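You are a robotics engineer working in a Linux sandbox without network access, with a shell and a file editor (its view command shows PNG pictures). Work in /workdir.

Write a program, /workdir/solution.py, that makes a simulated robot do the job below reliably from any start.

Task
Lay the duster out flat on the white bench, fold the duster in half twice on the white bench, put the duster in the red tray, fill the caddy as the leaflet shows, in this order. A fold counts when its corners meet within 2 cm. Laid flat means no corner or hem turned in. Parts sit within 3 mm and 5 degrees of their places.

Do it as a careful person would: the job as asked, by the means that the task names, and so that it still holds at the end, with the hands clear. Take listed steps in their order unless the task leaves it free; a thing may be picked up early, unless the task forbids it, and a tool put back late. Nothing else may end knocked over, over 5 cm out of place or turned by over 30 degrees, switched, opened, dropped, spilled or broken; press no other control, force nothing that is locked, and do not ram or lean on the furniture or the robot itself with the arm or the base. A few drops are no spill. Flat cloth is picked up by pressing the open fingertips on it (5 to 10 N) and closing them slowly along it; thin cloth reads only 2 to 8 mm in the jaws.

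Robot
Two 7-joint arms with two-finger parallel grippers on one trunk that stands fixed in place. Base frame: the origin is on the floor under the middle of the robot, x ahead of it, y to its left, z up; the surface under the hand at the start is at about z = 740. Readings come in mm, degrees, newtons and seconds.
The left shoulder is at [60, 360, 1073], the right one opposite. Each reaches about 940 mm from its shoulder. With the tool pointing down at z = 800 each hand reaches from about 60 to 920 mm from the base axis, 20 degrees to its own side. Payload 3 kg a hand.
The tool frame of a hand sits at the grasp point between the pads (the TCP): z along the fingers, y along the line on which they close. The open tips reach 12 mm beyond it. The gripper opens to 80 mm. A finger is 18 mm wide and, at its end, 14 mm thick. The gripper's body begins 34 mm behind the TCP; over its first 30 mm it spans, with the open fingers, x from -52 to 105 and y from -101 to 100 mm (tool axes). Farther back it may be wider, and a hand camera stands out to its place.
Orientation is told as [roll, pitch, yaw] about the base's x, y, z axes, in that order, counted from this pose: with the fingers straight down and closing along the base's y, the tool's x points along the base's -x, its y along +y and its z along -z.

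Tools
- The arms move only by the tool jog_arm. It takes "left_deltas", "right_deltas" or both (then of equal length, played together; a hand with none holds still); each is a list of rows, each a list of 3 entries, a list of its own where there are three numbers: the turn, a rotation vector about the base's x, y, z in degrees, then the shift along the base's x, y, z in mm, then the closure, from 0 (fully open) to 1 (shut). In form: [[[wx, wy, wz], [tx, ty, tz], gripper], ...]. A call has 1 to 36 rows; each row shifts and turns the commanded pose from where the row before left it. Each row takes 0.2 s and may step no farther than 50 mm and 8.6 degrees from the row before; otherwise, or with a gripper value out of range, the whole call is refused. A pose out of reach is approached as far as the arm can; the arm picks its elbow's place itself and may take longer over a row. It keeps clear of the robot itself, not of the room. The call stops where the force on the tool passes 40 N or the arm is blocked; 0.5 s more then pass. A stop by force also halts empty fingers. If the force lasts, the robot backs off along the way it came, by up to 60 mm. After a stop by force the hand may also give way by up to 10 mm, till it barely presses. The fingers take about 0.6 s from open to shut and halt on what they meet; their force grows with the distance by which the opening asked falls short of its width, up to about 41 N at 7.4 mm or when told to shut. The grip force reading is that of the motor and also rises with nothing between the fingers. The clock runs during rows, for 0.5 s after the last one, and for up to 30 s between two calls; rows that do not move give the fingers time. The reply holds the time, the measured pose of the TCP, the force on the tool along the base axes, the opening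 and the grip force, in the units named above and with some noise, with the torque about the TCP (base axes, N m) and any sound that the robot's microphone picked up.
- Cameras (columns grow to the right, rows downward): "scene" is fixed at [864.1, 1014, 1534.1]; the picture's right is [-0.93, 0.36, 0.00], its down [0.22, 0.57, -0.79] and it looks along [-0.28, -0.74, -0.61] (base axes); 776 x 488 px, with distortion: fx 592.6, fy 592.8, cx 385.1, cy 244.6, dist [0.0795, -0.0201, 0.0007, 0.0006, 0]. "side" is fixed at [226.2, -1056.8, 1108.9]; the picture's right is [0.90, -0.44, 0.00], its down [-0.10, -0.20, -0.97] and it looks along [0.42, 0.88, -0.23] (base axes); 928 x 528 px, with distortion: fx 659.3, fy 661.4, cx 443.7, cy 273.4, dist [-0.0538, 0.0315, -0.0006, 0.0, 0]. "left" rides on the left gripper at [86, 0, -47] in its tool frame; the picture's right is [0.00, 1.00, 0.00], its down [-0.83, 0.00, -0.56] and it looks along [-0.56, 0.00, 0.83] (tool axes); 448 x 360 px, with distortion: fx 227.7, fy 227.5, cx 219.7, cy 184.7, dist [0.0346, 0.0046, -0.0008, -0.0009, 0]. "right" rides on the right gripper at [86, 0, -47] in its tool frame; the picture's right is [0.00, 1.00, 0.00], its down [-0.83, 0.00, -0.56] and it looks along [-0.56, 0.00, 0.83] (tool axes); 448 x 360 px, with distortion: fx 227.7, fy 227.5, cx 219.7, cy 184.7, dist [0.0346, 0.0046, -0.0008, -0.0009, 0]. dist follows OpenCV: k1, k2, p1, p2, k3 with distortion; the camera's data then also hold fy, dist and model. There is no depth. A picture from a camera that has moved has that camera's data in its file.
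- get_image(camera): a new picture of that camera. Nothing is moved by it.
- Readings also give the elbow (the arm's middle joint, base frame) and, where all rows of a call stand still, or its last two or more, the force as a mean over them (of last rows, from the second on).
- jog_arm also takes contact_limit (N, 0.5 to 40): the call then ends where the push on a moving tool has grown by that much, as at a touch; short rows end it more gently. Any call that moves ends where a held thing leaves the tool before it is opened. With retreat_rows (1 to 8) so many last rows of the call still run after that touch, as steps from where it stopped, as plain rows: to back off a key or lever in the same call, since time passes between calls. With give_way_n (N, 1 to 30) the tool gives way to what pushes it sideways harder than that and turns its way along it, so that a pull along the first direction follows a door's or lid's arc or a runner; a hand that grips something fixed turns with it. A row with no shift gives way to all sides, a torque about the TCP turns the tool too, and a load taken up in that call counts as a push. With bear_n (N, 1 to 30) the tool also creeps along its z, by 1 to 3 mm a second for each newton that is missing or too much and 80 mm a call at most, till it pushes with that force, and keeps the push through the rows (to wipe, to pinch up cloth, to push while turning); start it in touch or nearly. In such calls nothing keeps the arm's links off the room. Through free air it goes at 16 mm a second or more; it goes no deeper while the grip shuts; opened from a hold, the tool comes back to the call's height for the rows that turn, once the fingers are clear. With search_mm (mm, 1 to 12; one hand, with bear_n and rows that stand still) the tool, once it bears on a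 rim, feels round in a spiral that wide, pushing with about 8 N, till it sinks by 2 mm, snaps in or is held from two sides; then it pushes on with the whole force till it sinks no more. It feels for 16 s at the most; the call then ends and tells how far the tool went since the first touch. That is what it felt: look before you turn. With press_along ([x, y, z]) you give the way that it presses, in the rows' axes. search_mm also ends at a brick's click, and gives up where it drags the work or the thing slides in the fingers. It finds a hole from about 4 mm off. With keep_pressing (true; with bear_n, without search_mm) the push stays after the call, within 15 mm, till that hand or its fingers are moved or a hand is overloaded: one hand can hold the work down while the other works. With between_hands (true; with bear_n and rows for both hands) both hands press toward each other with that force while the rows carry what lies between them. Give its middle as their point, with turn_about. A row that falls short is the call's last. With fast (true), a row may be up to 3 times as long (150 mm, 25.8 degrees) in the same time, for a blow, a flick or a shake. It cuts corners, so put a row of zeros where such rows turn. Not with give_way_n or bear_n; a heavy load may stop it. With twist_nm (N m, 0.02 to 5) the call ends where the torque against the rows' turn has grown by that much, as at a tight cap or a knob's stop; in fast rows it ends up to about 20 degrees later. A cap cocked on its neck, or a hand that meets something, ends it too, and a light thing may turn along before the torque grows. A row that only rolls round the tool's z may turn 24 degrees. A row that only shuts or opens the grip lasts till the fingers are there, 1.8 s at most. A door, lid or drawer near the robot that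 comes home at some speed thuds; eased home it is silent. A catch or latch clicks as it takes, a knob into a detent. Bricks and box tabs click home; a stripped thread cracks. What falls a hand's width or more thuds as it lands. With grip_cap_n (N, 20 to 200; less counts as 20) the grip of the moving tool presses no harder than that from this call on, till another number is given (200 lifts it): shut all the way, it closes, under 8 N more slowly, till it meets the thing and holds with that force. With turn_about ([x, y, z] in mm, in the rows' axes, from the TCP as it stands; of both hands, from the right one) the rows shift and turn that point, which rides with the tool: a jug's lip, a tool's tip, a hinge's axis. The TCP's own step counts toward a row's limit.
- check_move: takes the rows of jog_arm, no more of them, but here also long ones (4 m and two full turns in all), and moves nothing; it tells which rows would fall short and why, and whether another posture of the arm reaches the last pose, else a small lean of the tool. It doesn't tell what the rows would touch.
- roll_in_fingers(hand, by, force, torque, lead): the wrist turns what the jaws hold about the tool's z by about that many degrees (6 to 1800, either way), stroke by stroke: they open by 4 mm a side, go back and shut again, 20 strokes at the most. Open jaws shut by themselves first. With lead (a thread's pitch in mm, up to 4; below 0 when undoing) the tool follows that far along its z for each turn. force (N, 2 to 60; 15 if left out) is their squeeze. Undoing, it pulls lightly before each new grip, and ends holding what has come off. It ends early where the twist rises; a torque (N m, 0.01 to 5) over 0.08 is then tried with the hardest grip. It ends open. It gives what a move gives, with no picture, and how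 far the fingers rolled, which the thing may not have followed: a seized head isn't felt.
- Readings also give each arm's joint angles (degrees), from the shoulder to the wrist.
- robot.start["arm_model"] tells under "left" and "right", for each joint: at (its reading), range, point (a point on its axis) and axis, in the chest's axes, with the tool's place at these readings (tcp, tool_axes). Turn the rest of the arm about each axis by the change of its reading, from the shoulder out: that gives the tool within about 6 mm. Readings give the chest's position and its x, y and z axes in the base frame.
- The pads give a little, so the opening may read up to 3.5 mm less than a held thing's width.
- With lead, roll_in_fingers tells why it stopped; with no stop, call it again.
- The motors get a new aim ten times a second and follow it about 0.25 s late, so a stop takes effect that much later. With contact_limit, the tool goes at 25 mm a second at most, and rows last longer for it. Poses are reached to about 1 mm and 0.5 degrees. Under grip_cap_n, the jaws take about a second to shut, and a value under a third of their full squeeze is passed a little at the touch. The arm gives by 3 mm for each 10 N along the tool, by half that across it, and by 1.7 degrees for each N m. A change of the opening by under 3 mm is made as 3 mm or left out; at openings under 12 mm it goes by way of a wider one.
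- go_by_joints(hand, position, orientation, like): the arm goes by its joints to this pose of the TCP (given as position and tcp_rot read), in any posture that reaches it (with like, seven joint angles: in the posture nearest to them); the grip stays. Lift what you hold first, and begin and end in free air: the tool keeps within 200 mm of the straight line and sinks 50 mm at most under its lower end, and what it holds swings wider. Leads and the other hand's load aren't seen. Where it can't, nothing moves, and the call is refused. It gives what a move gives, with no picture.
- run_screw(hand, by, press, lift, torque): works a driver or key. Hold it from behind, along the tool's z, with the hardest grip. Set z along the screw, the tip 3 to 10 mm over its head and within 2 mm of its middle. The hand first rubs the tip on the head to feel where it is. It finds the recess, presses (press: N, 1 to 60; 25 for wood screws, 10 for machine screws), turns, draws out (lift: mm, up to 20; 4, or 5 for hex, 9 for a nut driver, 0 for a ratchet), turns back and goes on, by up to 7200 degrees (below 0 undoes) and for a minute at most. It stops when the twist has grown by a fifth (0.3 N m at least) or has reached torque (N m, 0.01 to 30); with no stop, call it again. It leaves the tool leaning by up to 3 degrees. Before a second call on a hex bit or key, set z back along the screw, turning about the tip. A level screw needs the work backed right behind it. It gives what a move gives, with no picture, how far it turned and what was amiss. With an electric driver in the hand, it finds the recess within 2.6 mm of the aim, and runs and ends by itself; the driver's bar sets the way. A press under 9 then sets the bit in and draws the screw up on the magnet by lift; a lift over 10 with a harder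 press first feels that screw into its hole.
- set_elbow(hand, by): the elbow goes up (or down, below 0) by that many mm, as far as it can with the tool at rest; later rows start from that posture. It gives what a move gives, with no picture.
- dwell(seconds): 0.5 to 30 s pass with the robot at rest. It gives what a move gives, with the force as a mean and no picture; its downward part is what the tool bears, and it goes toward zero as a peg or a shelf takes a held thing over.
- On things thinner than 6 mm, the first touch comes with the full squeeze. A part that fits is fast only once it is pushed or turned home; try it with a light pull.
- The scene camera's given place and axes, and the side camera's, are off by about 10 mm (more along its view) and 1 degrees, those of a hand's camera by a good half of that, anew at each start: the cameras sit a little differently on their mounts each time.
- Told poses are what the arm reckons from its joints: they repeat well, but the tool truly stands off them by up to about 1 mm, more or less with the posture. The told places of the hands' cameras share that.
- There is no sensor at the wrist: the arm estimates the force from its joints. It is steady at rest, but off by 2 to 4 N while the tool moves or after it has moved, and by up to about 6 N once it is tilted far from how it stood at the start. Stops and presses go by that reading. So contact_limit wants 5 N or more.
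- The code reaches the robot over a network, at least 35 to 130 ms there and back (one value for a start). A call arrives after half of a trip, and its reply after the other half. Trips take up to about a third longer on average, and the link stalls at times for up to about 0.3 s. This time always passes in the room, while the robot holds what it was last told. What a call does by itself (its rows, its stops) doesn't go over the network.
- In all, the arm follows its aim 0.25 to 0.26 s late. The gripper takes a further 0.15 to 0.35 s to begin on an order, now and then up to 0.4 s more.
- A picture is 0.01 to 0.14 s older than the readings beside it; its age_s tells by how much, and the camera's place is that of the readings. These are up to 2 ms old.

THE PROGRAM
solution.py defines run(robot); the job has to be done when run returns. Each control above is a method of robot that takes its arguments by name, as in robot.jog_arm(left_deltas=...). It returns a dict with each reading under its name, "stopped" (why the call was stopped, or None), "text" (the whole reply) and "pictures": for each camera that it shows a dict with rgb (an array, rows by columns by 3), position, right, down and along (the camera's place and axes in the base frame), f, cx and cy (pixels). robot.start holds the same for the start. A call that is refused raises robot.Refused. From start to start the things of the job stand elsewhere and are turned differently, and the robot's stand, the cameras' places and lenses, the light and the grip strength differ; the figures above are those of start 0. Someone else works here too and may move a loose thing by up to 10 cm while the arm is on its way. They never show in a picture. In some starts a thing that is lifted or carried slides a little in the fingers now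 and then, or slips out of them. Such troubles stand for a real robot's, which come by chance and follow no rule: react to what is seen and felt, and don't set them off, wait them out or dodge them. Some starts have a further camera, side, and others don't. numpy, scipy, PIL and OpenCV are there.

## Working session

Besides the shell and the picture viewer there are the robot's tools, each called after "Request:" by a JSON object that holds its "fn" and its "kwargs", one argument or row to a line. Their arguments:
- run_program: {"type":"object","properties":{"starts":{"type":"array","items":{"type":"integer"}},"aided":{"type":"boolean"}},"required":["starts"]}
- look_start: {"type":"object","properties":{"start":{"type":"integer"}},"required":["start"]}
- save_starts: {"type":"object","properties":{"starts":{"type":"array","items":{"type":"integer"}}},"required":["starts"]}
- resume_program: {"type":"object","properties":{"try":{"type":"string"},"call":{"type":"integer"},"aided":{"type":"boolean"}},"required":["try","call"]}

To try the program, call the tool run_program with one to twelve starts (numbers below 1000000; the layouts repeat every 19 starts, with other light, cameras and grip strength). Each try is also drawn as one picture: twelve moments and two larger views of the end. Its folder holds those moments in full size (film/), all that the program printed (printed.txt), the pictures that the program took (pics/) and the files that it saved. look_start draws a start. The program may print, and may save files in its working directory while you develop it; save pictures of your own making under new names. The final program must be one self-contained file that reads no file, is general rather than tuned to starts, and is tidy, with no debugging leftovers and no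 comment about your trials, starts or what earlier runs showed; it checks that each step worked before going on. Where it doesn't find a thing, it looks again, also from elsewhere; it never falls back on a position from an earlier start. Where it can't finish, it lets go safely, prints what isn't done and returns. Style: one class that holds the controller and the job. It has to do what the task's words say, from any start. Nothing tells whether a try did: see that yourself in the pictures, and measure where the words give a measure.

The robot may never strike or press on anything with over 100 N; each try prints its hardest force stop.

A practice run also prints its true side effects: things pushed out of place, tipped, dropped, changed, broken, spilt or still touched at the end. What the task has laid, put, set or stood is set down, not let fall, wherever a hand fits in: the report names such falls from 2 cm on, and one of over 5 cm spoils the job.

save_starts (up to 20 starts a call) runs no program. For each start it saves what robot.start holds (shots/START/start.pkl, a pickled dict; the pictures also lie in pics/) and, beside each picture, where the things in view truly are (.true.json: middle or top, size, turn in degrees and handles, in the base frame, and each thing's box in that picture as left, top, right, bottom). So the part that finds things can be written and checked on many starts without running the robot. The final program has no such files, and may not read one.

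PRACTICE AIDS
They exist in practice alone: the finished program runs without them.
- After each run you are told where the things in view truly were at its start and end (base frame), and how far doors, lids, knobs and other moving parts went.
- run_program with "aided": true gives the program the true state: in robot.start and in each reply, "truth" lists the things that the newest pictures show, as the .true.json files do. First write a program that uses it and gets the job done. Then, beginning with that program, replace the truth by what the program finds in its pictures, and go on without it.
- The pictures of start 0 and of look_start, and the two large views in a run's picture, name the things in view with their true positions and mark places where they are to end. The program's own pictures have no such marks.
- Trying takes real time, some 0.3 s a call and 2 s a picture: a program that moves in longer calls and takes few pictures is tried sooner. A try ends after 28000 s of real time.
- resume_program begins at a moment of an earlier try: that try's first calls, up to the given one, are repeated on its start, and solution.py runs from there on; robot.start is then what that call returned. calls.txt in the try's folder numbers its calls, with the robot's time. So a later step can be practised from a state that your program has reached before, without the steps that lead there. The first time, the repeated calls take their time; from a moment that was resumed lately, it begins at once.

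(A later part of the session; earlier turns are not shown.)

```bash
cd /workdir; cat src/f_cloth.py
```

```text
    # ---------------------------------------------------------------- handling cloth

    @staticmethod
    def out_for(hand, place, closing):
        """The side for the camera, across the closing line, that leaves the wrist the most play."""
        out = np.cross(UP, unit(closing))
        return -out if out @ ray(heading(place - SHOULDER[hand]) + MID_YAW[hand]) > 0 else out

    def workable(self, hand, place, turn, opening=50):
        return (self.in_range(hand, place, turn) and place[0] > self.near_edge + 8 and place[1] > self.right_edge + 8 and
                self.clearance(at(place, TOUCH), turn, opening, self.skins('tray')) > 12 and
                self.clearance(at(place, TOUCH + 3), turn, opening, posed(TRAY_WALLS, self.things['tray'][1])) > 3)

    def unhindered(self, ways):
        """Whether the hands keep clear of everything that stands on the bench along their (place, turn) marks."""
        standing = self.skins('tray')
        return all(self.clearance(start[0] + (end[0] - start[0]) * share, end[1], 40, standing) > 12
                   for way in ways.values() for start, end in zip(way, way[1:]) for share in (0.33, 0.67, 1))

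    @staticmethod
    def descent(spots, opening=50):
        """The ways down to just over each hand's (place, turn, drift)."""
        return {h: [(at(place + at(turn[:, 0], 0) * 25 * (len(spots) - 1), 930), turn, 1 - opening / 80), (at(place, 830),), (place + (TOUCH + 24) * UP,)]
                for h, (place, turn, _) in spots.items()}

    def press(self, spots, opening, push):
        """Brings the fingertips down on the cloth until they bear on it; tells whether they got there."""
        self.move({h: self.risen(h, 930) for h in spots})
        if not self.move(self.descent(spots, opening), rest=2):
            return False
        wanted = {h: np.clip(self.load(h), -5, 5) + push for h in spots}
        self.move({h: [(place + (TOUCH + z) * UP,) for z in (7, 3, 0, -push / 5)] for h, (place, _, _) in spots.items()}, 9, rest=2)
        for _ in range(4):
            self.note('press', {h: (float(self.place(h)[2]), float(round(self.load(h) - wanted[h], 1))) for h in spots})
            if all(abs(self.load(h) - wanted[h]) < 2.5 for h in spots):
                break
            self.shift({h: UP * np.clip(0.38 * (self.load(h) - wanted[h]), -3, 2.5) for h in spots}, rest=2)
        return True

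    def pinch(self, spots, singly=(), least=0.8, push=8, opening=50):
        """Presses the open fingertips on the cloth and gathers it; each tool goes along its drift while it shuts.

        The hands in `singly` have to take one layer only, and all at least the width `least`. After a failure
        the next bite is made to differ."""
        self.fumbles += 1
        if not self.press(spots, opening, push):
            return False
        self.jog({h: [[[0, 0, 0], (drift / 6 * (k < 7)).tolist(), min(1.0, 1 - opening / 80 * (1 - k / 6))] for k in range(1, 10)]
                  for h, (_, _, drift) in spots.items()})
        if max(self.width(h) for h in spots) > 5:
            self.jaws(dict.fromkeys(spots, 0))
        self.move({h: (self.place(h) + 20 * UP, None, 1.0) for h in spots}, rest=1)
        self.note('pinched', {h: self.width(h) for h in spots}, singly)
        thick = any(self.width(h) > ONE_LAYER for h in singly)
        if all(self.width(h) > least for h in spots) and not thick:
            self.fumbles, self.bite = 0, 0
            return True
        self.bite += 3 * (self.bite < 8)
        self.stale += thick
        self.shift({h: -12 * UP for h in spots})
        self.let_go({h: -drift for h, (_, _, drift) in spots.items()}, opening - 6)
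        return False

    def smooth(self, corner, outward, dent):
        """Holds the cloth down with one finger while the other sweeps outward over a corner."""
        depth = np.clip(2 * dent + 28, 48, 78)
        opening = min(80.0, depth + 10)
        for veer in (0, 30, -30):
            way = ray(heading(outward) + veer)
            place = corner - way * depth
            spots = {'right': (place, tipped(facing(self.out_for('right', place, way)), way, -self.spare), STILL)}
            if (self.workable('right', place + way * opening / 2, spots['right'][1], opening) and self.in_range('right', *spots['right'][:2]) and
                    self.reachable(self.descent(spots, 0))):
                self.note('smooth', corner.round(), round(dent, 1), veer)
                if self.press(spots, 0, 6):
                    step = self.turn('right')[:, 1] * np.sign(self.turn('right')[:, 1] @ way) * opening / 16
                    self.jog({'right': [[[0, 0, 0], (step * (1 < k < 10)).tolist(), 1 - opening / 80 * min(1, k / 8)] for k in range(1, 11)]})
                return self.shift({'right': 60 * UP})

    def let_go(self, drifts, opening=44.0):
        self.jog({h: [[[0, 0, 0], (drift / 4 * (k < 5)).tolist(), 1 - opening / 80 * min(1, k / 4)] for k in range(1, 7)]
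                  for h, drift in drifts.items()})
        self.shift({h: 70 * UP for h in drifts})

    @staticmethod
    def line(left, right):
        """The middle, course and span of the line from the right hand to the left."""
        return (left + right) / 2, 100 + wrap(heading(left - right) - 100), gap(left, right)

    def carriage(self, left, right, stations, lean):
        """The ways that take both hands from these places through (middle, course, span) stations, cloth unstrained."""
        ways, last = {h: [] for h in HANDS}, self.line(left, right)
        for station in stations:
            for share in np.linspace(0, 1, 2 + int(abs(station[1] - last[1]) / 14))[1:]:
                middle, course, span = (a + (b - a) * share for a, b in zip(last, station))
                for hand, out in zip(HANDS, (ray(course), -ray(course))):
                    ways[hand].append((middle + out * span / 2, facing(out, lean)))
            last = station
        return ways

    def carry(self, stations, lean, step):
        done = self.move(self.carriage(self.place('left'), self.place('right'), stations, lean), step)
        return done and all(self.holds(h) for h in HANDS)

    def can_carry(self, spots, stations, lean):
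        ways = self.carriage(spots['left'][0], spots['right'][0], stations, lean)
        return self.reachable({h: down + ways[h] for h, down in self.descent(spots).items()})

    def trail(self, hand, top=1215.0):
        """Lets the duster hang from one hand and draws it over the bench, so that a corner trails."""
        here = self.place(hand)
        if hand == 'right' and gap(self.things['tray'][1], self.parking) < 40:
            start, end, out = self.zone + (-125, 135, 0), np.array([self.zone[0] + 105, self.right_edge + 60, 0]), ray(-50)
        else:
            start, end, out = self.zone + (-110, 60, 0), self.zone + (90, 90, 0), ACROSS if hand == 'left' else -ACROSS
        aside = at((here[0], min(here[1], self.zone[1] + 10)), max(here[2], 830))
        self.move({hand: [(aside,), (at(start + (40, -60, 0), top - 70), facing(out)), (at(start, top),)]}, rest=1)
        self.move({hand: [(at(start + (end - start) * share, z),) for share, z in ((0.05, top - 40), (0.4, top - 150), (0.88, 830), (1, 772))]}, 38)
        self.let_go({hand: STILL})
        return end

    def set_down(self):
        """Lays the duster on the bench with one hand after a two-handed carry has gone wrong."""
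        holder = next((h for h in ('right', 'left') if self.holds(h)), None)
        self.note('set_down', holder)
        for hand in HANDS:
            if hand != holder:
                self.jaws({hand: 50}, 2)
                self.move({hand: [self.risen(hand, 1000), REST[hand]]})
        if holder:
            self.trail(holder, 1130.0)

    # ---------------------------------------------------------------- laying the duster flat

    def draw_out(self, outline, last_hold):
        """Lifts the duster by the tip that lies farthest from `last_hold`; returns where it was let go, or None."""
        middle, holds = outline.mean(0), []
        for index in range(0, len(outline), 3):
            inward = unit(outline[np.linalg.norm(outline - outline[index], axis=1) < 60].mean(0) - outline[index] +
                          np.cross(UP, outline[(index + 8) % len(outline)] - outline[index - 8]) * 0.2)
            place = outline[index] + inward * (18 if self.fumbles % 2 else 40)
            if self.depth_in(outline, place + inward * 20) > 5:
                tip = outline[index]
                worth = gap(tip, middle) + 0.3 * (middle[1] - tip[1]) if last_hold is None else gap(tip, last_hold)
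                holds.append((worth + self.luck.uniform(0, 4 + 25 * self.fumbles), place, facing(self.out_for('right', place, inward)), inward * 25))
        for _, *spot in sorted(holds, key=lambda hold: -hold[0]):
            if self.workable('right', *spot[:2]) and self.reachable(self.descent({'right': spot})):
                self.note('draw_out', spot[0].round())
                return self.trail('right') if self.pinch({'right': spot}) else None
        return None

    def hand_spots(self, ends, inward, leans, opening=50):
        """The ways in which both hands can take hold at the left and right (point, margin, inset) ends of a line."""
        out, choices = unit(ends[0][0] - ends[1][0]), []
        for hand, (point, margin, inset, *_), way in zip(HANDS, ends, (out, -out)):
            place = point - way * margin + inward * (inset + 25 - opening / 2)
            choices.append([(place, facing(way, lean), inward * opening / 2) for lean in leans if self.workable(hand, place, facing(way, lean), opening)])
        return [dict(zip(HANDS, pair)) for pair in product(choices[0][:3], choices[1][:1] + choices[1][1:][-1:])]

    def inset(self):
        """How far inside a hem the hand takes hold; farther after a miss."""
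        return 4 + self.bite

    def whole_hems(self, outline):
        """Pairs of square corners that have a whole hem between them, each with its worth."""
        spread = self.spread(outline)
        corners = [c for c in self.corners(outline) if 62 < c['angle'] < 118 and spread > 0.44]
        for a, b in permutations(corners, 2):
            length, course = gap(a['tip'], b['tip']), heading(b['tip'] - a['tip'])
            between = np.roll(outline, -a['index'], 0)[:(b['index'] - a['index']) % len(outline)]
            skew = abs(wrap(heading(a['on']) - course)), abs(wrap(heading(-b['back']) - course))
            if SIDE - 50 < length < SIDE + 15 and max(skew) < 25 and np.abs(np.cross(ray(course), between - a['tip'])[:, 2]).max() < 32:
                flaws = sum(abs(c['angle'] - 90) / 2 + max(0, 70 - c['run']) / 4 + c['blunt'] for c in (a, b))
                inward = ray(course + 90)
                worth = 58 + 120 * max(0.0, spread - 0.7) - abs(length - SIDE) / 2 - sum(skew) / 2 - flaws + (10 if spread > 0.55 else 90) * (inward[0] - 1)
                for margin in (13, 45):
                    yield worth + self.luck.uniform(0, 14) - margin / 2, [(c['tip'], margin) + ((self.inset(), False) if spread > 0.55 else self.undo) for c in (a, b)], inward

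    def part_hems(self, outline):
        """Long straight edges that trailed when the duster was last laid; of two layers only one may be taken."""
        square, pointed = (20, self.inset() + 2, self.spread(outline) < 0.7), (25, 8, False)
        for corner in self.corners(outline):
            for way in (-1, 1):
                run, along, _ = self.straight(outline, corner['index'], way, SIDE + 40, 10)
                inward = np.cross(UP, along * way)
                for length in np.arange(min(run, SIDE), 175 + square[0], -25.0) if inward[0] > 0.2 and run < SIDE + 25 else ():
                    last = corner['tip'] + along * length
                    holds = (pointed if corner['angle'] < 65 else square,
                             square if self.depth_in(outline, last - along * 45 + inward * 75) > 0 else pointed)
                    if square in holds:
                        yield length - 25 * along[1] + self.luck.uniform(0, 15 * self.fumbles), [(corner['tip'],) + holds[0], (last,) + holds[1]], inward

    def flanks(self, outline, head):
        """The head of the drawn-out duster, paired with spots where its sides bulge most."""
        head = outline[np.argmax(outline @ unit(head - outline.mean(0)))]
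        axis = unit(outline.mean(0) - head)
        for point in outline[::3]:
            if 250 < gap(point, head) < 335:
                off = np.cross(axis, point - head)[2]
                inward = np.cross(unit(point - head), UP) * np.sign(off)
                if self.depth_in(outline, point + unit(head - point) * 15 + inward * 35) > 5:
                    yield abs(off) + gap(point, head) / 10, [(head, 40, 0, False), (point, 15, 9, False)], inward

    def far_ends(self, outline):
        """Pairs of spots of the duster that lie far apart."""
        points = outline[::4]
        apart = np.triu(np.linalg.norm(points[:, None] - points[None], axis=2))
        for flat in np.argsort(-apart, axis=None)[:1500:3]:
            a, b = points[flat // len(points)], points[flat % len(points)]
            inside = min(self.depth_in(outline, p + unit(q - p) * 40) for p, q in ((a, b), (b, a)))
            if gap(a, b) > 270 and inside > 7:
                yield gap(a, b) + min(inside, 16), [(a, 40, 0, False), (b, 40, 0, False)], STILL

    def lay_route(self, span, reach):
        """Stations that draw the hanging duster over the bench's near edge and lay it down, and the hands' lean."""
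        end = self.zone[0] + reach
        begin = max(end - 430, 265)
        marks = [(begin, 1110), (begin + 25, 1010), (end - 105, 835), (end - 12, 784), (end + 3, 777), (end, TOUCH + 7)]
        for shift, lean in product((0, 20, -20, 35), (10, 20) if span > 205 else (20,)):
            y = self.zone[1] + shift - max(0.0, span - SIDE + 26) / 2
            way = [(np.array([x, y + span / 2, z]), facing(ACROSS, lean)) for x, z in marks]
            if self.workable('left', way[-1][0] + 8 * AHEAD, way[-1][1]) and self.unhindered({'left': way}):
                break
        else:
            y, lean = self.zone[1] + SIDE / 2 - 13 - max(span, 260) / 2, 20
        return [(np.array([x, y, z]), 90, span) for x, z in marks], lean

    def lay_out(self, holds, kind):
        """Lifts the duster in both hands by the best of these holds and lays it out; tells whether one was tried."""
        checks, reach = 0, 100 if kind == 'ends' else SIDE / 2 - 30
        for worth, ends, inward in sorted(holds, key=lambda hold: -hold[0]):
            ends = ends if 25 < heading(ends[0][0] - ends[1][0]) % 360 < 205 else ends[::-1]
            leans = (10, 0, 20, 26) if gap(ends[0][0], ends[1][0]) - ends[0][1] - ends[1][1] > 205 else (20,)
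            choices = self.hand_spots(ends, inward, leans) if worth > 0 and checks < 6 else []
            if not choices:
                continue
            spots = choices[0]
            middle, course, span = self.line(spots['left'][0], spots['right'][0])
            lift = [(at(middle + (self.zone - middle) * 0.4, 900), course, span), (at(self.zone - 60 * AHEAD, 1110), 90, span)]
            route, lean = self.lay_route(span, reach)
            checks += 1
            if not self.can_carry(spots, lift + route[:3] + route[-1:], lean):
                continue
            self.note('DO', kind, round(worth), [(e[0][:2].round().tolist(),) + e[1:3] for e in ends], 'lean', lean)
            if self.pinch(spots, [h for h, end in zip(HANDS, ends) if end[3]]):
                if self.carry(lift, lean, 45) and self.carry(*self.lay_route(self.take_up_slack(kind, ends), reach), 32):
                    self.laid(kind, ends)
                    self.let_go({h: 12 * AHEAD for h in HANDS})
                else:
                    self.set_down()
            return True
        return False

    def take_up_slack(self, kind, ends):
        """The span at which the hands lay the duster; unless they hold a whole hem, it is felt out."""
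        left, right = self.place('left'), self.place('right')
        if kind == 'hem':
            return SIDE - 4 - ends[0][1] - ends[1][1]
        pull = unit(left - right) * max(0.0, (400 if kind == 'ends' else SIDE + 5 - ends[0][1] - ends[1][1]) - gap(left, right)) / 2
        if np.linalg.norm(pull) > 3:
            self.shift({'left': pull, 'right': -pull}, step=5, contact_limit=5)
        self.note('stretched', round(gap(self.place('left'), self.place('right'))))
        return gap(self.place('left'), self.place('right')) - (6 if self.now['stopped'] else 0)

    def open_up(self, outline):
        """Makes the one move that best works the duster open; returns where it then lies."""
        spread = self.spread(outline)
        if not self.fumbles:
            self.stale = self.stale + 1 if spread < min(self.widest + 0.04, 0.8) else 0
        self.widest = max(self.widest, spread)
        self.note('spread %.2f' % spread, 'stale', self.stale, 'draws', self.draws, 'fumbles', self.fumbles)
        if self.fumbles > 5:
            tried = False
        elif self.draws:
            long = np.linalg.norm(outline - self.last_hold, axis=1).max() > 390
            tried = (self.draws > 1 or long) and (self.lay_out(self.flanks(outline, self.last_hold), 'ends') or
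                                                  self.lay_out(self.far_ends(outline), 'ends'))
        else:
            tried = spread > 0.38 and self.stale < 2 and (self.lay_out(self.whole_hems(outline), 'hem') or
                                                          self.lay_out(self.part_hems(outline), 'edge') or
                                                          self.lay_out(self.far_ends(outline), 'ends'))
        if not tried:
            end = self.draw_out(outline, self.last_hold)
            if end is not None:
                self.last_hold, self.draws, self.widest = end, self.draws + 1, 0.0
                return self.zone - 70 * ACROSS
        elif not self.fumbles:
            self.last_hold, self.draws = self.zone + 250 * AHEAD, 0
            return self.zone
        return outline.mean(0)

    # ---------------------------------------------------------------- folding and stowing

    @staticmethod
    def side_first(box, way):
        """The box's corners, counter-clockwise, beginning with the side that faces `way`."""
        return np.roll(box, -np.argmax((box + np.roll(box, -1, 0)) @ way), 0)

    @staticmethod
    def shear(box):
        """By how much the box's first diagonal is longer than its second."""
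        return gap(box[0], box[2]) - gap(box[1], box[3])

    def square_up(self, box):
        """Draws the shorter diagonal of the flat duster longer with a fingertip on each of its ends."""
        ends = sorted(box[1::2] if self.shear(box) > 0 else box[::2], key=lambda corner: -corner[1])
        way = unit(ends[0] - ends[1])
        spots = {h: (end - way * side * 32, facing(ACROSS * side, 6), way * side) for h, end, side in zip(HANDS, ends, (1, -1))}
        self.note('square_up', round(self.shear(box)), self.stretch)
        if all(self.workable(h, *spots[h][:2], 0) for h in HANDS) and self.reachable(self.descent(spots, 0)):
            if self.press(spots, 0, 6):
                self.shift({h: out * (abs(self.shear(box)) * self.stretch + 3) for h, (_, _, out) in spots.items()}, step=3, rest=1)
            self.shift({h: 60 * UP for h in HANDS})

    def slew(self, box, goal, angle):
        """Presses the open fingertips on the folded duster's middle and slides it, all layers as one, to `goal`, turned by `angle`."""
        middle, course = box.mean(0), heading(box[1] - box[0]) + 90
        turn = min((facing(ray(course + a)) for a in (0, 180)),
                   key=lambda turn: max(self.wound('right', middle, turn), self.wound('right', goal, spin(angle * UP) @ turn)))
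        self.note('slew', middle.round(), goal.round(), round(angle))
        if self.press({'right': (middle, turn, STILL)}, 80, 8):
            self.jog(self.rows({'right': (at(goal, self.place('right')[2]), spin(angle * UP) @ turn)}, 8, 6)[0])
        self.shift({'right': 70 * UP})

    def fold(self, box, folds):
        """Lays the far edge on the near one with both hands; tells whether that was tried."""
        far_right, far_left, near_left, near_right = self.side_first(box, AHEAD)
        inward, along = unit(near_left + near_right - far_left - far_right), unit(near_left - near_right)
        inset, push, least = self.inset() + self.deeper * folds, 8 + self.harder * folds, (0.8, self.thick)[folds]
        back = inward * (inset + self.short[folds]) - along * self.sidestep * self.shear(self.side_first(box, AHEAD)) * (not folds)
        goals = {'left': near_left - back - along * 13 - inward * -self.twist, 'right': near_right - back + along * 13 - inward * self.twist}

        def arc(hand, start, turn):
            way = goals[hand] - at(start, 0)
            return [(at(start + way * share, TOUCH + rise), tipped(turn, way, self.tilt * min(1.0, max(0.0, 2 * share - 1)))) for share, rise in self.arc]

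        ends = [(far_left, 13, inset), (far_right, 13, inset)]
        opening = 50 if self.hand_spots(ends, inward, self.leans[folds]) else 36
        for spots in self.hand_spots(ends, inward, self.leans[folds], opening):
            arcs = {h: arc(h, *spots[h][:2]) for h in HANDS}
            if not self.unhindered(arcs) or not self.reachable({h: down + arcs[h] for h, down in self.descent(spots).items()}):
                continue
            self.note('FOLDING', folds, 'inset', inset, 'push', push, 'opening', opening, 'lean %.0f' % np.linalg.norm(self.split('left', *spots['left'][:2])[0]), self.variant())
            if self.pinch(spots, least=least, push=push, opening=opening):
                self.laid('pinched', None)
                if self.move({h: arc(h, self.place(h), spots[h][1]) for h in HANDS}, 22) and all(self.holds(h) for h in HANDS):
                    self.laid('placed', None)
                    self.let_go({h: inward * 8 for h in HANDS}, 36)
                else:
                    self.set_down()
            return True
        self.note('NOFOLD', folds, box[:, :2].round().tolist())
        return False

    def examine(self, near, folds, level=0.0):
        """Looks at the duster; returns its outline and, if that is about right for so many folds, its corners and their dents."""
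        distance, height = VIEWS[folds]
        outline = self.see_duster(near, distance, height + level)
        box = self.frame(outline)
        if box is None:
            return outline, None, None
        sides, dents = self.flaws(outline, box, folds)
        self.note('sheet', box[:, :2].round().astype(int).tolist(), 'folds', folds, sides.round(), dents.round(1), 'shear', round(self.shear(box)), 'creases', self.creases(outline, height + level))
        return (outline, None, None) if np.abs(sides).max() > 26 or dents.max() > 32 else (outline, box, dents)

    def neat(self, outline, box, folds, level=0.0):
        """Whether the duster, as just seen, lies well with so many folds."""
        sides, dents = self.flaws(outline, box, folds)
        return np.abs(sides).max() < 11 and dents.max() < self.dent_limit[folds] and self.creases(outline, VIEWS[folds][1] + level) < self.crease_limit[folds]

    def smooth_corners(self, box, corners, dents):
        for k in corners:
            self.smooth(box[k], unit(box[k] - box[k - 1]) + unit(box[k] - box[k - 3]), dents[k])

    def tidy(self, near, folds):
        """Looks at the duster and smooths it; returns its outline and, if it lies well with so many folds, its corners."""
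        outline, box, dents = self.examine(near, folds)
        for rounds in range(1 if folds else 3):
            if box is None or (folds and self.fumbles):
                break
            rough = np.argsort(box @ (AHEAD - ACROSS * (folds - 1)))[:3 - folds] if folds else np.flatnonzero(dents > 6 + 3 * rounds)
            if len(rough) and rounds < 2:
                self.smooth_corners(box, rough, dents)
            elif abs(self.shear(box)) > self.shear_limit:
                self.square_up(box)
            else:
                break
            outline, box, dents = self.examine(box.mean(0), folds)
        return outline, box if box is not None and self.neat(outline, box, folds) else None

    def fold_twice(self, outline, box):
        """Folds the flat duster twice, checking each fold; returns its last outline and, if all went well, its corners."""
        for folds in (0, 1):
            if folds:
                crease = self.side_first(box, AHEAD)
                self.slew(box, self.zone + SIDE / 4 * ACROSS, wrap(-heading(crease[1] - crease[0])))
                outline, box, _ = self.examine(self.zone + SIDE / 4 * ACROSS, 1)
            while box is not None and self.fumbles < 4 and self.fold(box, folds):
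                self.draws, self.widest = 0, 0.0
                if not self.fumbles:
                    break
                outline, box = self.tidy(box.mean(0), folds)
            else:
                return outline, None
            outline, box = self.tidy(box.mean(0) - SIDE / 4 * AHEAD, folds + 1)
            if box is None:
                break
        return outline, box

    def fold_duster(self, near):
        """Works the duster open and folds it, over and over, until it lies well folded; returns its corners."""
        self.draws, self.widest, self.last_hold = 0, 0.0, None
        while self.moves_left:
            self.moves_left -= 1
            outline, box = self.tidy(near, 0)
            if box is not None:
                outline, box = self.fold_twice(outline, box)
            if box is not None:
                return box
            near = self.open_up(outline)
        raise GiveUp('the duster could not be laid flat and folded')

    def draw_in(self, packet):
        """Draws the packet by its closed corner over the tray's corner and into the tray."""
        tip = packet[np.argmax(packet @ (AHEAD - ACROSS))]
        outward = unit(tip - packet.mean(0))
        place = tip - outward * (20 + self.bite) + 2 * UP
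        turn = facing(self.out_for('right', place, outward))
        self.note('draw_in', tip.round(), self.stow_route)
        if self.pinch({'right': (place, turn, -outward * 25)}, push=12):
            tray = self.things['tray'][1]
            way, here = ray(tray[2] - 45), self.place('right')
            end, turn = at(tray, 0) + way * 72, spin(wrap(heading(way) - heading(outward)) * UP) @ turn
            self.move({'right': [(at(here + outward * 25, self.stow_route[0][1]),)] + [(at(end - way * back, z), turn) for back, z in self.stow_route]}, 20)
            self.let_go({'right': way * 8}, 36)

    def stow(self, packet):
        """Brings the tray and the packet corner to corner and lays the packet in it; tells whether it lies there well folded."""
        spot = np.array([self.zone[0] + 160, self.parking[1], 0])
        start = spot + (150 + SIDE / 4) * (ACROSS - AHEAD)
        self.slew(packet, start, wrap(-heading(packet[1] - packet[0]), 90))
        self.slide_tray(spot)
        self.laid('staged', start)
        for _ in range(4):
            packet = self.examine(start, 2)[1]
            if packet is None:
                return False
            self.draw_in(packet)
            if not self.fumbles:
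                outline, packet, _ = self.examine(spot, 2, FLOOR)
                return packet is not None and np.abs(outline - at(self.things['tray'][1], 0)).max() < 116 and self.neat(outline, packet, 2, FLOOR)
        return False
```

```bash
cd /workdir; cat src/c_see.py src/d_survey.py src/e_shape.py
```

```text
    # ---------------------------------------------------------------- cameras

    def picture(self, camera):
        shot = self.robot.get_image(camera=camera)['pictures'][camera]
        view = {'camera': camera, 'rgb': np.asarray(shot['rgb']), 'place': np.array(shot['position'], float),
                'axes': np.column_stack([shot['right'], shot['down'], shot['along']]),
                'focal': np.array([shot['f'], shot.get('fy', shot['f'])]), 'centre': np.array([shot['cx'], shot['cy']]),
                'dist': np.array(shot.get('dist', np.zeros(5)), float)}
        return self.toned(view)

    def toned(self, view):
        """Adds each pixel's tone against the bench, whose shading is fitted as a smooth field."""
        soft = cv2.GaussianBlur(view['rgb'].astype(np.float32), (0, 0), 0.7) + 4
        rows, columns = np.indices(soft.shape[:2])
        x, y = columns / soft.shape[1] - 0.5, rows / soft.shape[0] - 0.5
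        terms = np.stack([np.ones_like(x), x, y, x * x, x * y, y * y], -1)
        u, v = columns[:CLEAR_ROWS:6, ::6].ravel(), rows[:CLEAR_ROWS:6, ::6].ravel()
        ground, light, basis = self.on_level(view, np.column_stack([u, v]), BENCH), np.log(soft[v, u]), terms[v, u]
        grey = np.ptp(light, axis=1) < 0.3
        likely = grey & (ground[:, 0] > 250) & (ground[:, 0] < 950) & (np.abs(ground[:, 1]) < 620)
        likely = likely if likely.sum() > 50 else np.ones_like(grey)
        keep = likely & (light.mean(1) > np.percentile(light[likely].mean(1), 75) - 0.25)
        for _ in range(3):
            field = np.linalg.solve(basis[keep].T @ basis[keep] + np.diag([1e-6] + [0.3] * 5), basis[keep].T @ light[keep])
            keep = likely & (np.abs(light - basis @ field).max(1) < 0.15)
        red, green, blue = np.moveaxis(soft / np.exp(terms @ field), -1, 0)
        total = red + green + blue
        tones = np.stack([np.log(total / 3), (red - green) / total, ((red + green) / 2 - blue) / total], -1)
        return dict(view, soft=soft, tones=tones.astype(np.float32))

    def lens(self, view, mount=None):
        """The camera's place and axes, corrected by what is known of its mount."""
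        mount = self.mount[view['camera']] if mount is None else mount
        return view['place'] + view['axes'] @ mount[:3], view['axes'] @ spin(mount[3:])

    def project(self, view, points, mount=None):
        place, axes = self.lens(view, mount)
        local = (np.asarray(points, float) - place) @ axes
        depth = np.maximum(local[..., 2], 1e-3)
        x, y = np.clip(local[..., 0] / depth, -3, 3), np.clip(local[..., 1] / depth, -3, 3)
        k1, k2, p1, p2, k3 = view['dist']
        r2 = np.minimum(x * x + y * y, 2.5)
        radial = 1 + r2 * (k1 + r2 * (k2 + r2 * k3))
        return np.stack([x * radial + 2 * p1 * x * y + p2 * (r2 + 2 * x * x),
                         y * radial + p1 * (r2 + 2 * y * y) + 2 * p2 * x * y], -1) * view['focal'] + view['centre']

    def on_level(self, view, pixels, z):
        """Where the lines of sight through these pixels meet the level z."""
        (fx, fy), (cx, cy) = view['focal'], view['centre']
        flat = cv2.undistortPoints(np.asarray(pixels, float).reshape(-1, 1, 2), np.array([[fx, 0, cx], [0, fy, cy], [0, 0, 1]]), view['dist'])
        place, axes = self.lens(view)
        lines = np.column_stack([flat[:, 0], np.ones(len(flat))]) @ axes.T
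        return place + lines * ((z - place[2]) / np.minimum(lines[:, 2], -1e-3))[:, None]

    def tones_at(self, view, points):
        """The tones seen at these points, and which of them lie in the picture clear of the fingers."""
        u, v = np.moveaxis(np.rint(self.project(view, points)).astype(int), -1, 0)
        seen = (u >= 0) & (u < view['rgb'].shape[1]) & (v >= 0) & (v < CLEAR_ROWS)
        return view['tones'][v * seen, u * seen], seen

    @staticmethod
    def aim(target, out, distance, slant=0.0):
        """The hand pose whose camera sees `target` clear of the fingers, from `slant` degrees toward `out`."""
        turn = facing(out, slant - 24)
        toward = spin(slant * np.cross(UP, unit(at(out, 0)))) @ UP
        return target + toward * distance - turn @ CAMERA, turn

    # ---------------------------------------------------------------- finding things

    @staticmethod
    def yellow(view):
        """For each pixel, the share of it that is duster."""
        red, green, blue = np.moveaxis(cv2.GaussianBlur(view['rgb'].astype(np.float32), (0, 0), 0.8), -1, 0)
        chroma = np.minimum(red, green) - blue
        sure = (chroma > 0.17 * (red + green + blue) + 6) & (green > 0.68 * red) & (green < 1.15 * red)
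        sure = cv2.erode(sure.astype(np.uint8), np.ones((3, 3), np.uint8)).astype(np.float32)
        weight = cv2.blur(sure, (9, 9))
        level = cv2.blur(chroma * sure, (9, 9)) / np.maximum(weight, 1e-4)
        return np.where(weight > 0.02, np.maximum(np.clip(chroma / np.maximum(level, 1), 0, 1), sure), 0).astype(np.float32)

    @staticmethod
    def red(view):
        return view['tones'][..., 1] * 2.5

    def patch(self, view, colour, height):
        """The outline of the largest patch of a colour on the bench, counter-clockwise with a point every 2 mm."""
        fine = cv2.resize(colour(view), None, fx=3, fy=3, interpolation=cv2.INTER_CUBIC)
        best, most, (low, high) = None, 7000.0, self.bench_area(0)
        for contour in cv2.findContours((fine > 0.5).astype(np.uint8), cv2.RETR_EXTERNAL, cv2.CHAIN_APPROX_NONE)[0]:
            if len(contour) > 200:
                points = self.on_level(view, (contour[:, 0] - 1.0) / 3, BENCH + height)[:, :2]
                size = cv2.contourArea(points.astype(np.float32))
                if size > most and np.all((low < points.mean(0)) & (points.mean(0) < high)):
                    best, most = points, size
        return None if best is None else evenly(np.mean([np.roll(best, k, 0) for k in range(-3, 4)], 0), 2.0)

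    def likeness(self, views, marks, poses):
        """How well the marks match the pictures at each of these poses, from 0 to 1."""
        cos, sin = np.cos(np.radians(poses[:, 2:])), np.sin(np.radians(poses[:, 2:]))
        points, normals = (np.stack([cos * m[:, 0] - sin * m[:, 1], sin * m[:, 0] + cos * m[:, 1], 0 * cos + m[:, 2]], -1) for m in (marks, marks[:, 3:]))
        points += np.column_stack([poses[:, :2], np.full(len(poses), BENCH)])[:, None]
        colour = np.hypot(marks[:, 7], marks[:, 8])
        spread = np.column_stack([0.07 + 0.28 * np.abs(marks[:, 6]) + colour, 0.016 + 0.27 * np.abs(marks[:, 7:9])])
        weight = np.maximum(marks[:, 9], 0) * (1 + 30 * colour)
        total, cover = 0.0, 0.15 * len(views)
        for view in views:
            tones, seen = self.tones_at(view, points)
            match = np.exp(-0.5 * (((tones - marks[:, 6:9]) / spread) ** 2).sum(-1)) * seen
            front = (normals * unit(self.lens(view)[0] - points)).sum(-1)
            own = weight * np.maximum(front - 0.15, 0)
            ring = (marks[:, 9] < 0) & (front < 0.15)
            share = (own * seen).sum(1) / (own.sum(1) + 1e-9)
            total = total + (own * match).sum(1) / (own.sum(1) + 1e-9) - 0.8 * share * (ring * match).sum(1) / (ring.sum(1) + 1e-9)
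            cover = cover + share
        return total / cover

    def search(self, views, thing, low, high, step, taken=None):
        """The best pose of a thing in a region, away from the points `taken`, with its likeness."""
        cells = np.stack(np.meshgrid(np.arange(low[0], high[0], step), np.arange(low[1], high[1], step), [thing['yaws'][len(thing['yaws']) // 2]]), -1).reshape(-1, 3)
        if taken is not None:
            cells = cells[cKDTree(taken[:, :2]).query(cells[:, :2], distance_upper_bound=20)[0] > 16]
        if not len(cells):
            return np.r_[low[:2], 0], 0.0
        cells = cells[np.argsort(-self.likeness(views, thing['key'], cells))[:250 if step < 10 else 700]]
        poses = np.array([(x, y, yaw) for x, y, _ in cells for yaw in thing['yaws']], float)
        turning = len(thing['yaws']) > 1
        moves = np.array([(x, y, yaw) for x in (-step, 0, step) for y in (-step, 0, step) for yaw in ((-12, 0, 12) if turning else (0,))])
        for scale in (0.5, 0.3, 0.15):
            poses = (poses[np.argsort(-self.likeness(views, thing['marks'], poses))[:6], None] + moves * scale).reshape(-1, 3)
        scores = self.likeness(views, thing['marks'], poses)
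        return poses[np.argmax(scores)], scores.max()

    def edges(self, view, thing, pose, reach):
        """Points on the thing's rim as seen, their outward directions, and the brightness steps found next to them."""
        hull = thing['hull']
        pixels = self.project(view, posed(hull, pose))
        ring = cv2.convexHull(pixels.astype(np.float32), returnPoints=False)[:, 0]
        points, normals = [], []
        for a, b in zip(ring, np.roll(ring, -1)):
            step = pixels[b] - pixels[a]
            count = int(np.clip(np.linalg.norm(step) / 3, 1, 60))
            trim = 0.06 if count > 4 else 0.0
            points += [hull[a] + (hull[b] - hull[a]) * (trim + (1 - 2 * trim) * (k + 0.5) / count) for k in range(count)]
            normals += [unit([step[1], -step[0]])] * count
        points, normals = np.array(points), np.array(normals)
        spots = self.project(view, posed(points, pose))
        offsets = np.arange(-reach - 1, reach + 1.1, 0.5)
        probes = (spots[:, None] + normals[:, None] * offsets[:, None]).astype(np.float32)
        colours = cv2.remap(view['soft'], probes[..., 0], probes[..., 1], cv2.INTER_LINEAR)
        slope = (colours[:, 4:] - colours[:, :-4]).sum(2)
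        marks = thing['marks'][thing['marks'][:, 9] > 0]
        if marks[0, 6] > 0:
            slope *= np.where(points[:, 2] > thing['height'] - 1, -1, 1)[:, None] if thing['upright'] else 1
        peak = np.clip(np.argmax(slope * np.exp(-(offsets[2:-2] / reach) ** 2 / 2), 1), 1, slope.shape[1] - 2)
        before, top, after = (slope[np.arange(len(peak)), peak + k] for k in (-1, 0, 1))
        shift = offsets[2 + peak] + 0.25 * np.clip((after - before) / np.maximum(2 * top - before - after, 1e-3), -2, 2)
        keep = (top > 22) & (spots > 3).all(1) & (spots[:, 0] < view['rgb'].shape[1] - 4) & (spots[:, 1] < CLEAR_ROWS + 8)
        return points[keep], normals[keep], (spots + normals * shift[:, None])[keep]

    def settle(self, views, thing, pose, reaches=(5, 3, 2), hand=None):
        """Fits the thing's rim to the pictures, and a hand's camera mount with it; also tells each view's agreement."""
        values = np.r_[pose, 0.0, self.mount[hand] if hand else []]
        for reach in reaches:
            found = [self.edges(view, thing, values[:3], reach) for view in views]

            def misfits(x):
                return [((self.project(view, posed(points, x), x[4:] if hand else None) - steps) * normals).sum(1) + x[3]
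                        for view, (points, normals, steps) in zip(views, found)]

            def misfit(x):
                return np.concatenate(misfits(x) + [(x[:3] - pose) * 0.01, x[3:4] * 2, x[4:] * np.array([0.04] * 3 + [0.5] * 3)[:len(x) - 4]])

            values = least_squares(misfit, values, loss='cauchy', f_scale=reach / 5).x
            if hand:
                self.mount[hand] = values[4:]
        return values[:3], np.array([np.mean(np.abs(m) < 0.8) if len(m) > 8 else np.nan for m in misfits(values)])

    def label_side(self, views, pose):
        """The caddy's pose, turned so that its dark pockets lie where they should."""
        rims = np.array([at(POCKETS[name], RIM) + ray(a) * PARTS[name]['girth'] * 0.42
                         for name in PARTS if PARTS[name]['round'] for a in range(0, 360, 20)])

        def lightness(candidate):
            return np.mean(np.concatenate([tones[seen, 0] for tones, seen in (self.tones_at(v, posed(rims, candidate)) for v in views)]))

        return min((pose, pose + [0, 0, 180]), key=lightness)

    def bench_edge(self, views, start, way):
        """How far the bench's top reaches from `start` along `way`."""
        runs = np.arange(0.0, 500.0, 4.0)
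        points = at(start, BENCH) + runs[:, None, None] * way + np.linspace(-110, 110, 12)[:, None] * np.cross(UP, way)
        dark, count = 0, 0
        for view in views:
            tones, seen = self.tones_at(view, points)
            dark = dark + (seen & (tones[..., 0] < -0.4) & (np.abs(tones[..., 2]) < 0.06) & (tones[..., 1] < 0.06)).sum(1)
            count = count + seen.sum(1)
        ends = np.flatnonzero((dark > 0.55 * count) | (count == 0))
        return runs[ends[0] if len(ends) else -1] - 10


    # ---------------------------------------------------------------- the survey

    def look(self, **aims):
        """Takes each named hand to its (target, side, distance, slant) and returns the hands' pictures in turn."""
        self.move({h: [self.risen(h, 980), self.aim(at(spot, BENCH), ray(out), distance, slant) + (0.0,)]
                   for h, (spot, out, distance, slant) in aims.items()}, rest=1)
        return [self.picture(h) for h in aims]

    def bench_area(self, margin):
        """The lowest and highest x and y on the bench, less a margin; generous while its edges aren't known."""
        if self.right_edge is None:
            return (300, -650), (960, 650)
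        low = np.array([self.near_edge, self.right_edge])
        return low + margin, low + (BENCH_DEPTH - margin, BENCH_WIDTH - margin)

    def hunt_caddy(self, views):
        """The caddy's rough pose, from these pictures or from further ones."""
        latest = views
        for spot in ((520, 300), (620, 100), (620, 480), (450, 480), (450, 50), None):
            pose, score = self.search(latest, CADDY, *self.bench_area(60), 16)
            self.note('hunt', pose.round(), round(score, 2))
            if score > 0.38:
                return pose
            if spot is not None:
                latest = [self.look(left=(spot, out, 520, 10))[0] for out in (180, 120)]
                views += latest
        raise GiveUp('the caddy was not found')

    def part_stations(self):
        x = self.near_edge + 150
        return [((x, 140), 130, 400, 15), ((x, 440), 200, 400, 15), ((x + 70, 280), 180, 500, 0)]

    def caddy_stations(self, caddy):
        return [(caddy, 260, 340, 10), (caddy - 80 * AHEAD, 90, 390, 20), (caddy, 10, 370, 0)]

    def fit_caddy(self, views, pose, hand=None):
        pose = self.search(views, CADDY, pose - 40, pose + 41, 10)[0]
        pose, agreement = self.settle(views, CADDY, pose, (12, 6, 3, 2), hand)
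        self.things['caddy'] = CADDY, self.label_side(views, pose)
        self.note('caddy', pose.round(1), agreement.round(2), self.mount['left'].round(1))

    def survey(self):
        """Finds everything on the bench and works out how the hands' cameras truly sit."""
        self.move({h: self.risen(h, 1100) for h in HANDS})
        left, _ = self.look(left=((520, 280), 180, 500, 0), right=((540, -330), 180, 500, 0))
        tray, right = self.see_tray((540, -330), 500.0)
        left, right = [left], [right]

        def look_on(*stations):
            for pair in zip(*stations):
                for views, view in zip((left, right), self.look(**dict(zip(HANDS, pair)))):
                    views.append(view)

        self.near_edge = tray[0] - self.bench_edge(right, tray, -AHEAD)
        look_on(self.part_stations(), [(tray - 170 * ACROSS, 180, 420, 0), (tray + 210 * ACROSS, 180, 440, 0)])
        self.right_edge = tray[1] - self.bench_edge(right, tray, -ACROSS)
        caddy = self.hunt_caddy(left)
        look_on(self.caddy_stations(caddy), [(tray, 180, 300, 0), (tray + 40 * ACROSS, 330, 400, 5), (tray, 270, 330, 10)])
        self.fit_caddy(left, caddy, 'left')
        tray, agreement = self.settle(right, TRAY, tray, (12, 6, 3, 2), 'right')
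        self.things['tray'] = TRAY, tray
        self.near_edge = tray[0] - self.bench_edge(right, tray, -AHEAD)
        self.right_edge = tray[1] - self.bench_edge(right, tray, -ACROSS)
        self.note('tray', tray.round(1), agreement.round(2), self.mount['right'].round(1), 'edges', round(self.near_edge), round(self.right_edge))
        pose, score = self.search(left, LEAFLET, (self.near_edge + 300, -150), (self.near_edge + BENCH_DEPTH, 600), 8)
        if score > 0.3:
            self.things['leaflet'] = LEAFLET, pose
        heap = self.patch(right[2], self.yellow, 2.0)
        heap = self.see_duster(np.array([self.near_edge + 250, 0, 0])) if heap is None else heap
        self.find_parts(left, list(PARTS), heap)
        return heap

    def blanked(self, view, heap):
        """The picture with the heaped duster painted over, since its colour is near the brush's."""
        bulk = np.vstack([heap[::8] + BENCH * UP, heap[::8] * 0.8 + heap.mean(0) * 0.2 + (BENCH + 55) * UP])
        cover = cv2.convexHull(self.project(view, bulk).astype(np.int32))
        return dict(view, tones=cv2.fillConvexPoly(view['tones'].copy(), cover, (0, 0, 0)))

    def find_parts(self, views, names, heap=None):
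        """Finds these parts, the clearest first; one that is faint or may have fallen is looked at from close by."""
        for name in names:
            self.things.pop(name, None)

        def best(name, pictures):
            if name == 'brush' and heap is not None:
                pictures = [self.blanked(view, heap) for view in pictures]
            low, high = self.bench_area(8)
            return max(((thing,) + self.search(pictures, thing, low + (0, 300), high - (150, 0), 6, self.skins())
                        for thing in [UPRIGHT[name]] + LYING[name] * (self.misses[name] > 0)), key=lambda find: find[2])

        found = {name: best(name, views) for name in names}
        for name in sorted(names, key=lambda n: -found[n][2]):
            thing, pose, score = found[name]
            if np.linalg.norm(self.skins()[:, :2] - pose[:2], axis=1).min() < 14:
                thing, pose, score = best(name, views)
            seen = views
            for spot in [pose] + [(self.near_edge + x, y) for x, y in ((150, 140), (150, 440), (200, -100))]:
                if score > 0.3 and (seen is not views or not self.misses[name]):
                    break
                seen = [self.look(left=(spot, out, 330, 22))[0] for out in (150, 260)]
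                thing, pose, score = best(name, seen)
            self.note('part', name, thing['upright'], pose.round(), round(found[name][2], 2), round(score, 2), self.probe(name, pose))
            if score > 0.25:
                self.things[name] = thing, self.settle(seen, thing, pose)[0]

    # ---------------------------------------------------------------- the tray

    def see_tray(self, near=None, distance=400.0):
        """Looks down on the tray, from elsewhere too if it isn't at `near`; returns its pose and the picture."""
        near = self.things['tray'][1] if near is None else near
        others = [(560, -330), (820, -450), (560, -50), (450, -480)]
        for tries in range(8):
            view = self.look(right=(near, 180, distance, np.clip((near[0] - 620) / 9, 0, 36)))[0]
            outline = self.patch(view, self.red, TRAY['height'])
            if outline is None:
                near, distance = others[tries % len(others)], 500.0
                continue
            near, sides, yaw = cv2.minAreaRect(outline[:, :2].astype(np.float32))
            self.note('see_tray', np.round(near), np.round(sides), round(yaw))
            if np.abs(np.subtract(sides, TRAY['girth'])).max() < 28:
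                pose = self.settle([view], TRAY, np.r_[near, wrap(yaw, 90)], (8, 4, 2))[0]
                self.things['tray'] = TRAY, pose
                self.note('tray', pose.round(1), self.probe('tray', pose))
                return pose, view
            distance = 500.0
        raise GiveUp('the red tray was not found')

    def slide_tray(self, goal):
        """Takes the tray by its rim, away from the duster, and slides it to `goal`, in stages if no one hold reaches."""
        for _ in range(6):
            tray, view = self.see_tray()
            if gap(tray, goal) < 16:
                return
            holds, duster = [], self.patch(view, self.yellow, 14.0)
            for side in range(0, 360, 90):
                outward = ray(tray[2] + side)
                place = at(tray, BENCH + 23) + outward * 121
                turn = facing(self.out_for('right', place, outward))
                for share in np.arange(1, 0.2, -0.1):
                    travel = at(goal[:2] - tray[:2], 0) * share
                    if all(300 < gap(p, SHOULDER['right']) < 778 for p in (place, place + travel)):
                        crowded = 0 if duster is None else max(0.0, self.depth_in(duster, place) + 30) / 12
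                        holds.append((share + 0.2 * abs(unit(travel) @ outward) - crowded, place, turn, travel))
                        break
            for _, place, turn, travel in sorted(holds, key=lambda hold: -hold[0]):
                down = [(at(place, 900), turn, 0.72), (at(place, BENCH + 46),)]
                along = [(place + travel + UP,)]
                if not self.reachable({'right': down + along}):
                    continue
                if self.move({'right': down}) and self.move({'right': (place,)}, 6, contact_limit=8):
                    self.jaws({'right': 0})
                    if 1.5 < self.width('right') < 9:
                        self.tray_home = tray if self.tray_home is None else self.tray_home
                        self.move({'right': along}, 30)
                        self.things['tray'] = TRAY, tray + at(self.place('right') - place, 0)
                    self.jaws({'right': 20})
                self.shift({'right': 60 * UP})
                break
        raise GiveUp('the tray could not be slid to its place')

    # ---------------------------------------------------------------- the duster's shape

    def see_duster(self, near, distance=470.0, height=2.0):
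        """Looks down on the duster, from elsewhere too if it isn't at `near`, and returns its outline."""
        self.move({h: self.risen(h, 900) for h in HANDS})
        for hand in HANDS:
            self.unwind(hand)
        others = [np.array([self.near_edge + x, y, 0]) for x, y in ((200, -300), (250, -20), (350, -400), (250, -150))]
        for tries in range(7):
            self.move({'left': REST['left'] + (0.0,), 'right': self.aim(at(near, BENCH), -AHEAD, distance) + (0.0,)}, rest=1)
            self.view = self.picture('right')
            outline = self.patch(self.view, self.yellow, height)
            if outline is None:
                near, distance = others[tries % len(others)], 520.0
                continue
            low, high = outline.min(0), outline.max(0)
            if tries > 3 or (max(near[0] - low[0], high[0] - near[0]) < 0.52 * distance and gap((low + high) / 2, near) < 130):
                return outline
            near, distance = np.clip((low + high) / 2, (420, -520, 0), (720, 40, 0)), max(distance, high[0] - low[0] + 40)
        raise GiveUp('the duster was not found on the bench')

    @staticmethod
    def spread(outline):
        """The share of the duster's full area that an outline covers."""
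        return cv2.contourArea(outline[:, :2].astype(np.float32)) / SIDE ** 2

    @staticmethod
    def depth_in(outline, point):
        return cv2.pointPolygonTest(outline[:, :2].astype(np.float32), (float(point[0]), float(point[1])), True)

    @staticmethod
    def straight(outline, index, way, limit, slack):
        """How far the outline runs straight from a point, in which direction and through where."""
        points = outline[(index + way * np.arange(3, int(limit / 2) + 1)) % len(outline)]
        count = 12
        while count < len(points):
            along = unit(points[count] - points[0])
            if np.abs(np.cross(points[:count] - points[0], along)[:, 2]).max() > slack:
                break
            count += 1
        count = max(12, count - 3)
        along = np.linalg.svd(points[:count] - points[:count].mean(0), full_matrices=False)[2][0]
        return 2.0 * (count + 2), along * np.sign(along @ (points[count - 1] - points[0])), points[:count].mean(0)

    def corners(self, outline):
        """The outline's pointed places, each with its two edges."""
        back, on = np.roll(outline, 12, 0) - outline, np.roll(outline, -12, 0) - outline
        opening = np.degrees(np.arctan2(np.cross(on, back)[:, 2], (on * back).sum(1))) % 360
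        found = []
        for index in np.flatnonzero(opening < 135):
            if opening[index] > opening[(index + np.arange(-10, 11)) % len(outline)].min():
                continue
            (run0, edge0, mean0), (run1, edge1, mean1) = (self.straight(outline, index, way, 110, 5) for way in (-1, 1))
            angle = (heading(edge0) - heading(edge1)) % 360
            tip = outline[index]
            if 30 < angle < 140:
                cross = mean0 + edge0 * np.cross(mean1 - mean0, edge1)[2] / np.cross(edge0, edge1)[2]
                tip = cross if gap(cross, tip) < 9 else tip
            found.append({'index': index, 'tip': tip, 'back': edge0, 'on': edge1, 'angle': angle, 'run': min(run0, run1),
                          'blunt': gap(tip, outline[index])})
        return found

    @staticmethod
    def frame(outline):
        """The four corners, a long side first, of the quadrangle that an outline follows; None if it follows none."""
        box = np.column_stack([cv2.boxPoints(cv2.minAreaRect(outline[:, :2].astype(np.float32))), np.zeros(4)])
        box = box if np.cross(box[1] - box[0], box[2] - box[1])[2] > 0 else box[::-1]
        for _ in range(2):
            lines = []
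            for a, b in zip(box, np.roll(box, -1, 0)):
                run, off = (outline - a) @ unit(b - a), np.cross(unit(b - a), outline - a)[:, 2]
                points = outline[(run > 12) & (run < gap(a, b) - 12) & (np.abs(off) < 25)]
                if len(points) < 20:
                    return None
                lines.append((points.mean(0), np.linalg.svd(points - points.mean(0), full_matrices=False)[2][0]))
            box = np.array([m + e * np.cross(n - m, f)[2] / np.cross(e, f)[2] for (m, e), (n, f) in zip(lines[-1:] + lines[:-1], lines)])
        return box if gap(box[0], box[1]) > gap(box[1], box[2]) else np.roll(box, 1, 0)

    def flaws(self, outline, box, folds):
        """By how much each side of the box is too long, and by how much the outline misses each of its corners."""
        off = np.abs([self.depth_in(box, point) for point in outline])
        apart = np.linalg.norm(outline[:, None] - box, axis=2)
        dents = np.array([max(apart[:, k].min(), off[apart.argmin(1) == k].max(initial=0)) for k in range(4)])
        return np.linalg.norm(box - np.roll(box, -1, 0), axis=1) - SIZES[folds] * 2, dents

    def creases(self, outline, height):
        """The area of dark lines, cast by turned hems and loose layers, well inside the outline in the latest picture."""
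        low, size = outline.min(0)[:2], np.ptp(outline, axis=0).astype(int) + 1
        x, y = np.meshgrid(low[0] + np.arange(size[0]), low[1] + np.arange(size[1]))
        pixels = self.project(self.view, np.stack([x, y, np.full_like(x, BENCH + height)], -1)).astype(np.float32)
        light = np.log(cv2.remap(self.view['soft'][..., :2].sum(2), pixels, None, cv2.INTER_LINEAR, borderMode=cv2.BORDER_REPLICATE))
        inside = cv2.fillPoly(np.zeros(light.shape, np.uint8), [np.rint(outline[:, :2] - low).astype(np.int32)], 1)
        depth = cv2.distanceTransform(np.pad(inside, 1), cv2.DIST_L2, 3)[1:-1, 1:-1]
        weight = (depth > 4).astype(np.float32)
        fine, coarse = (cv2.GaussianBlur(light * weight, (0, 0), s) / (cv2.GaussianBlur(weight, (0, 0), s) + 1e-6) for s in (1.5, 7))
        return int(np.sum((fine - coarse < -0.045) & (depth > 11)))
```

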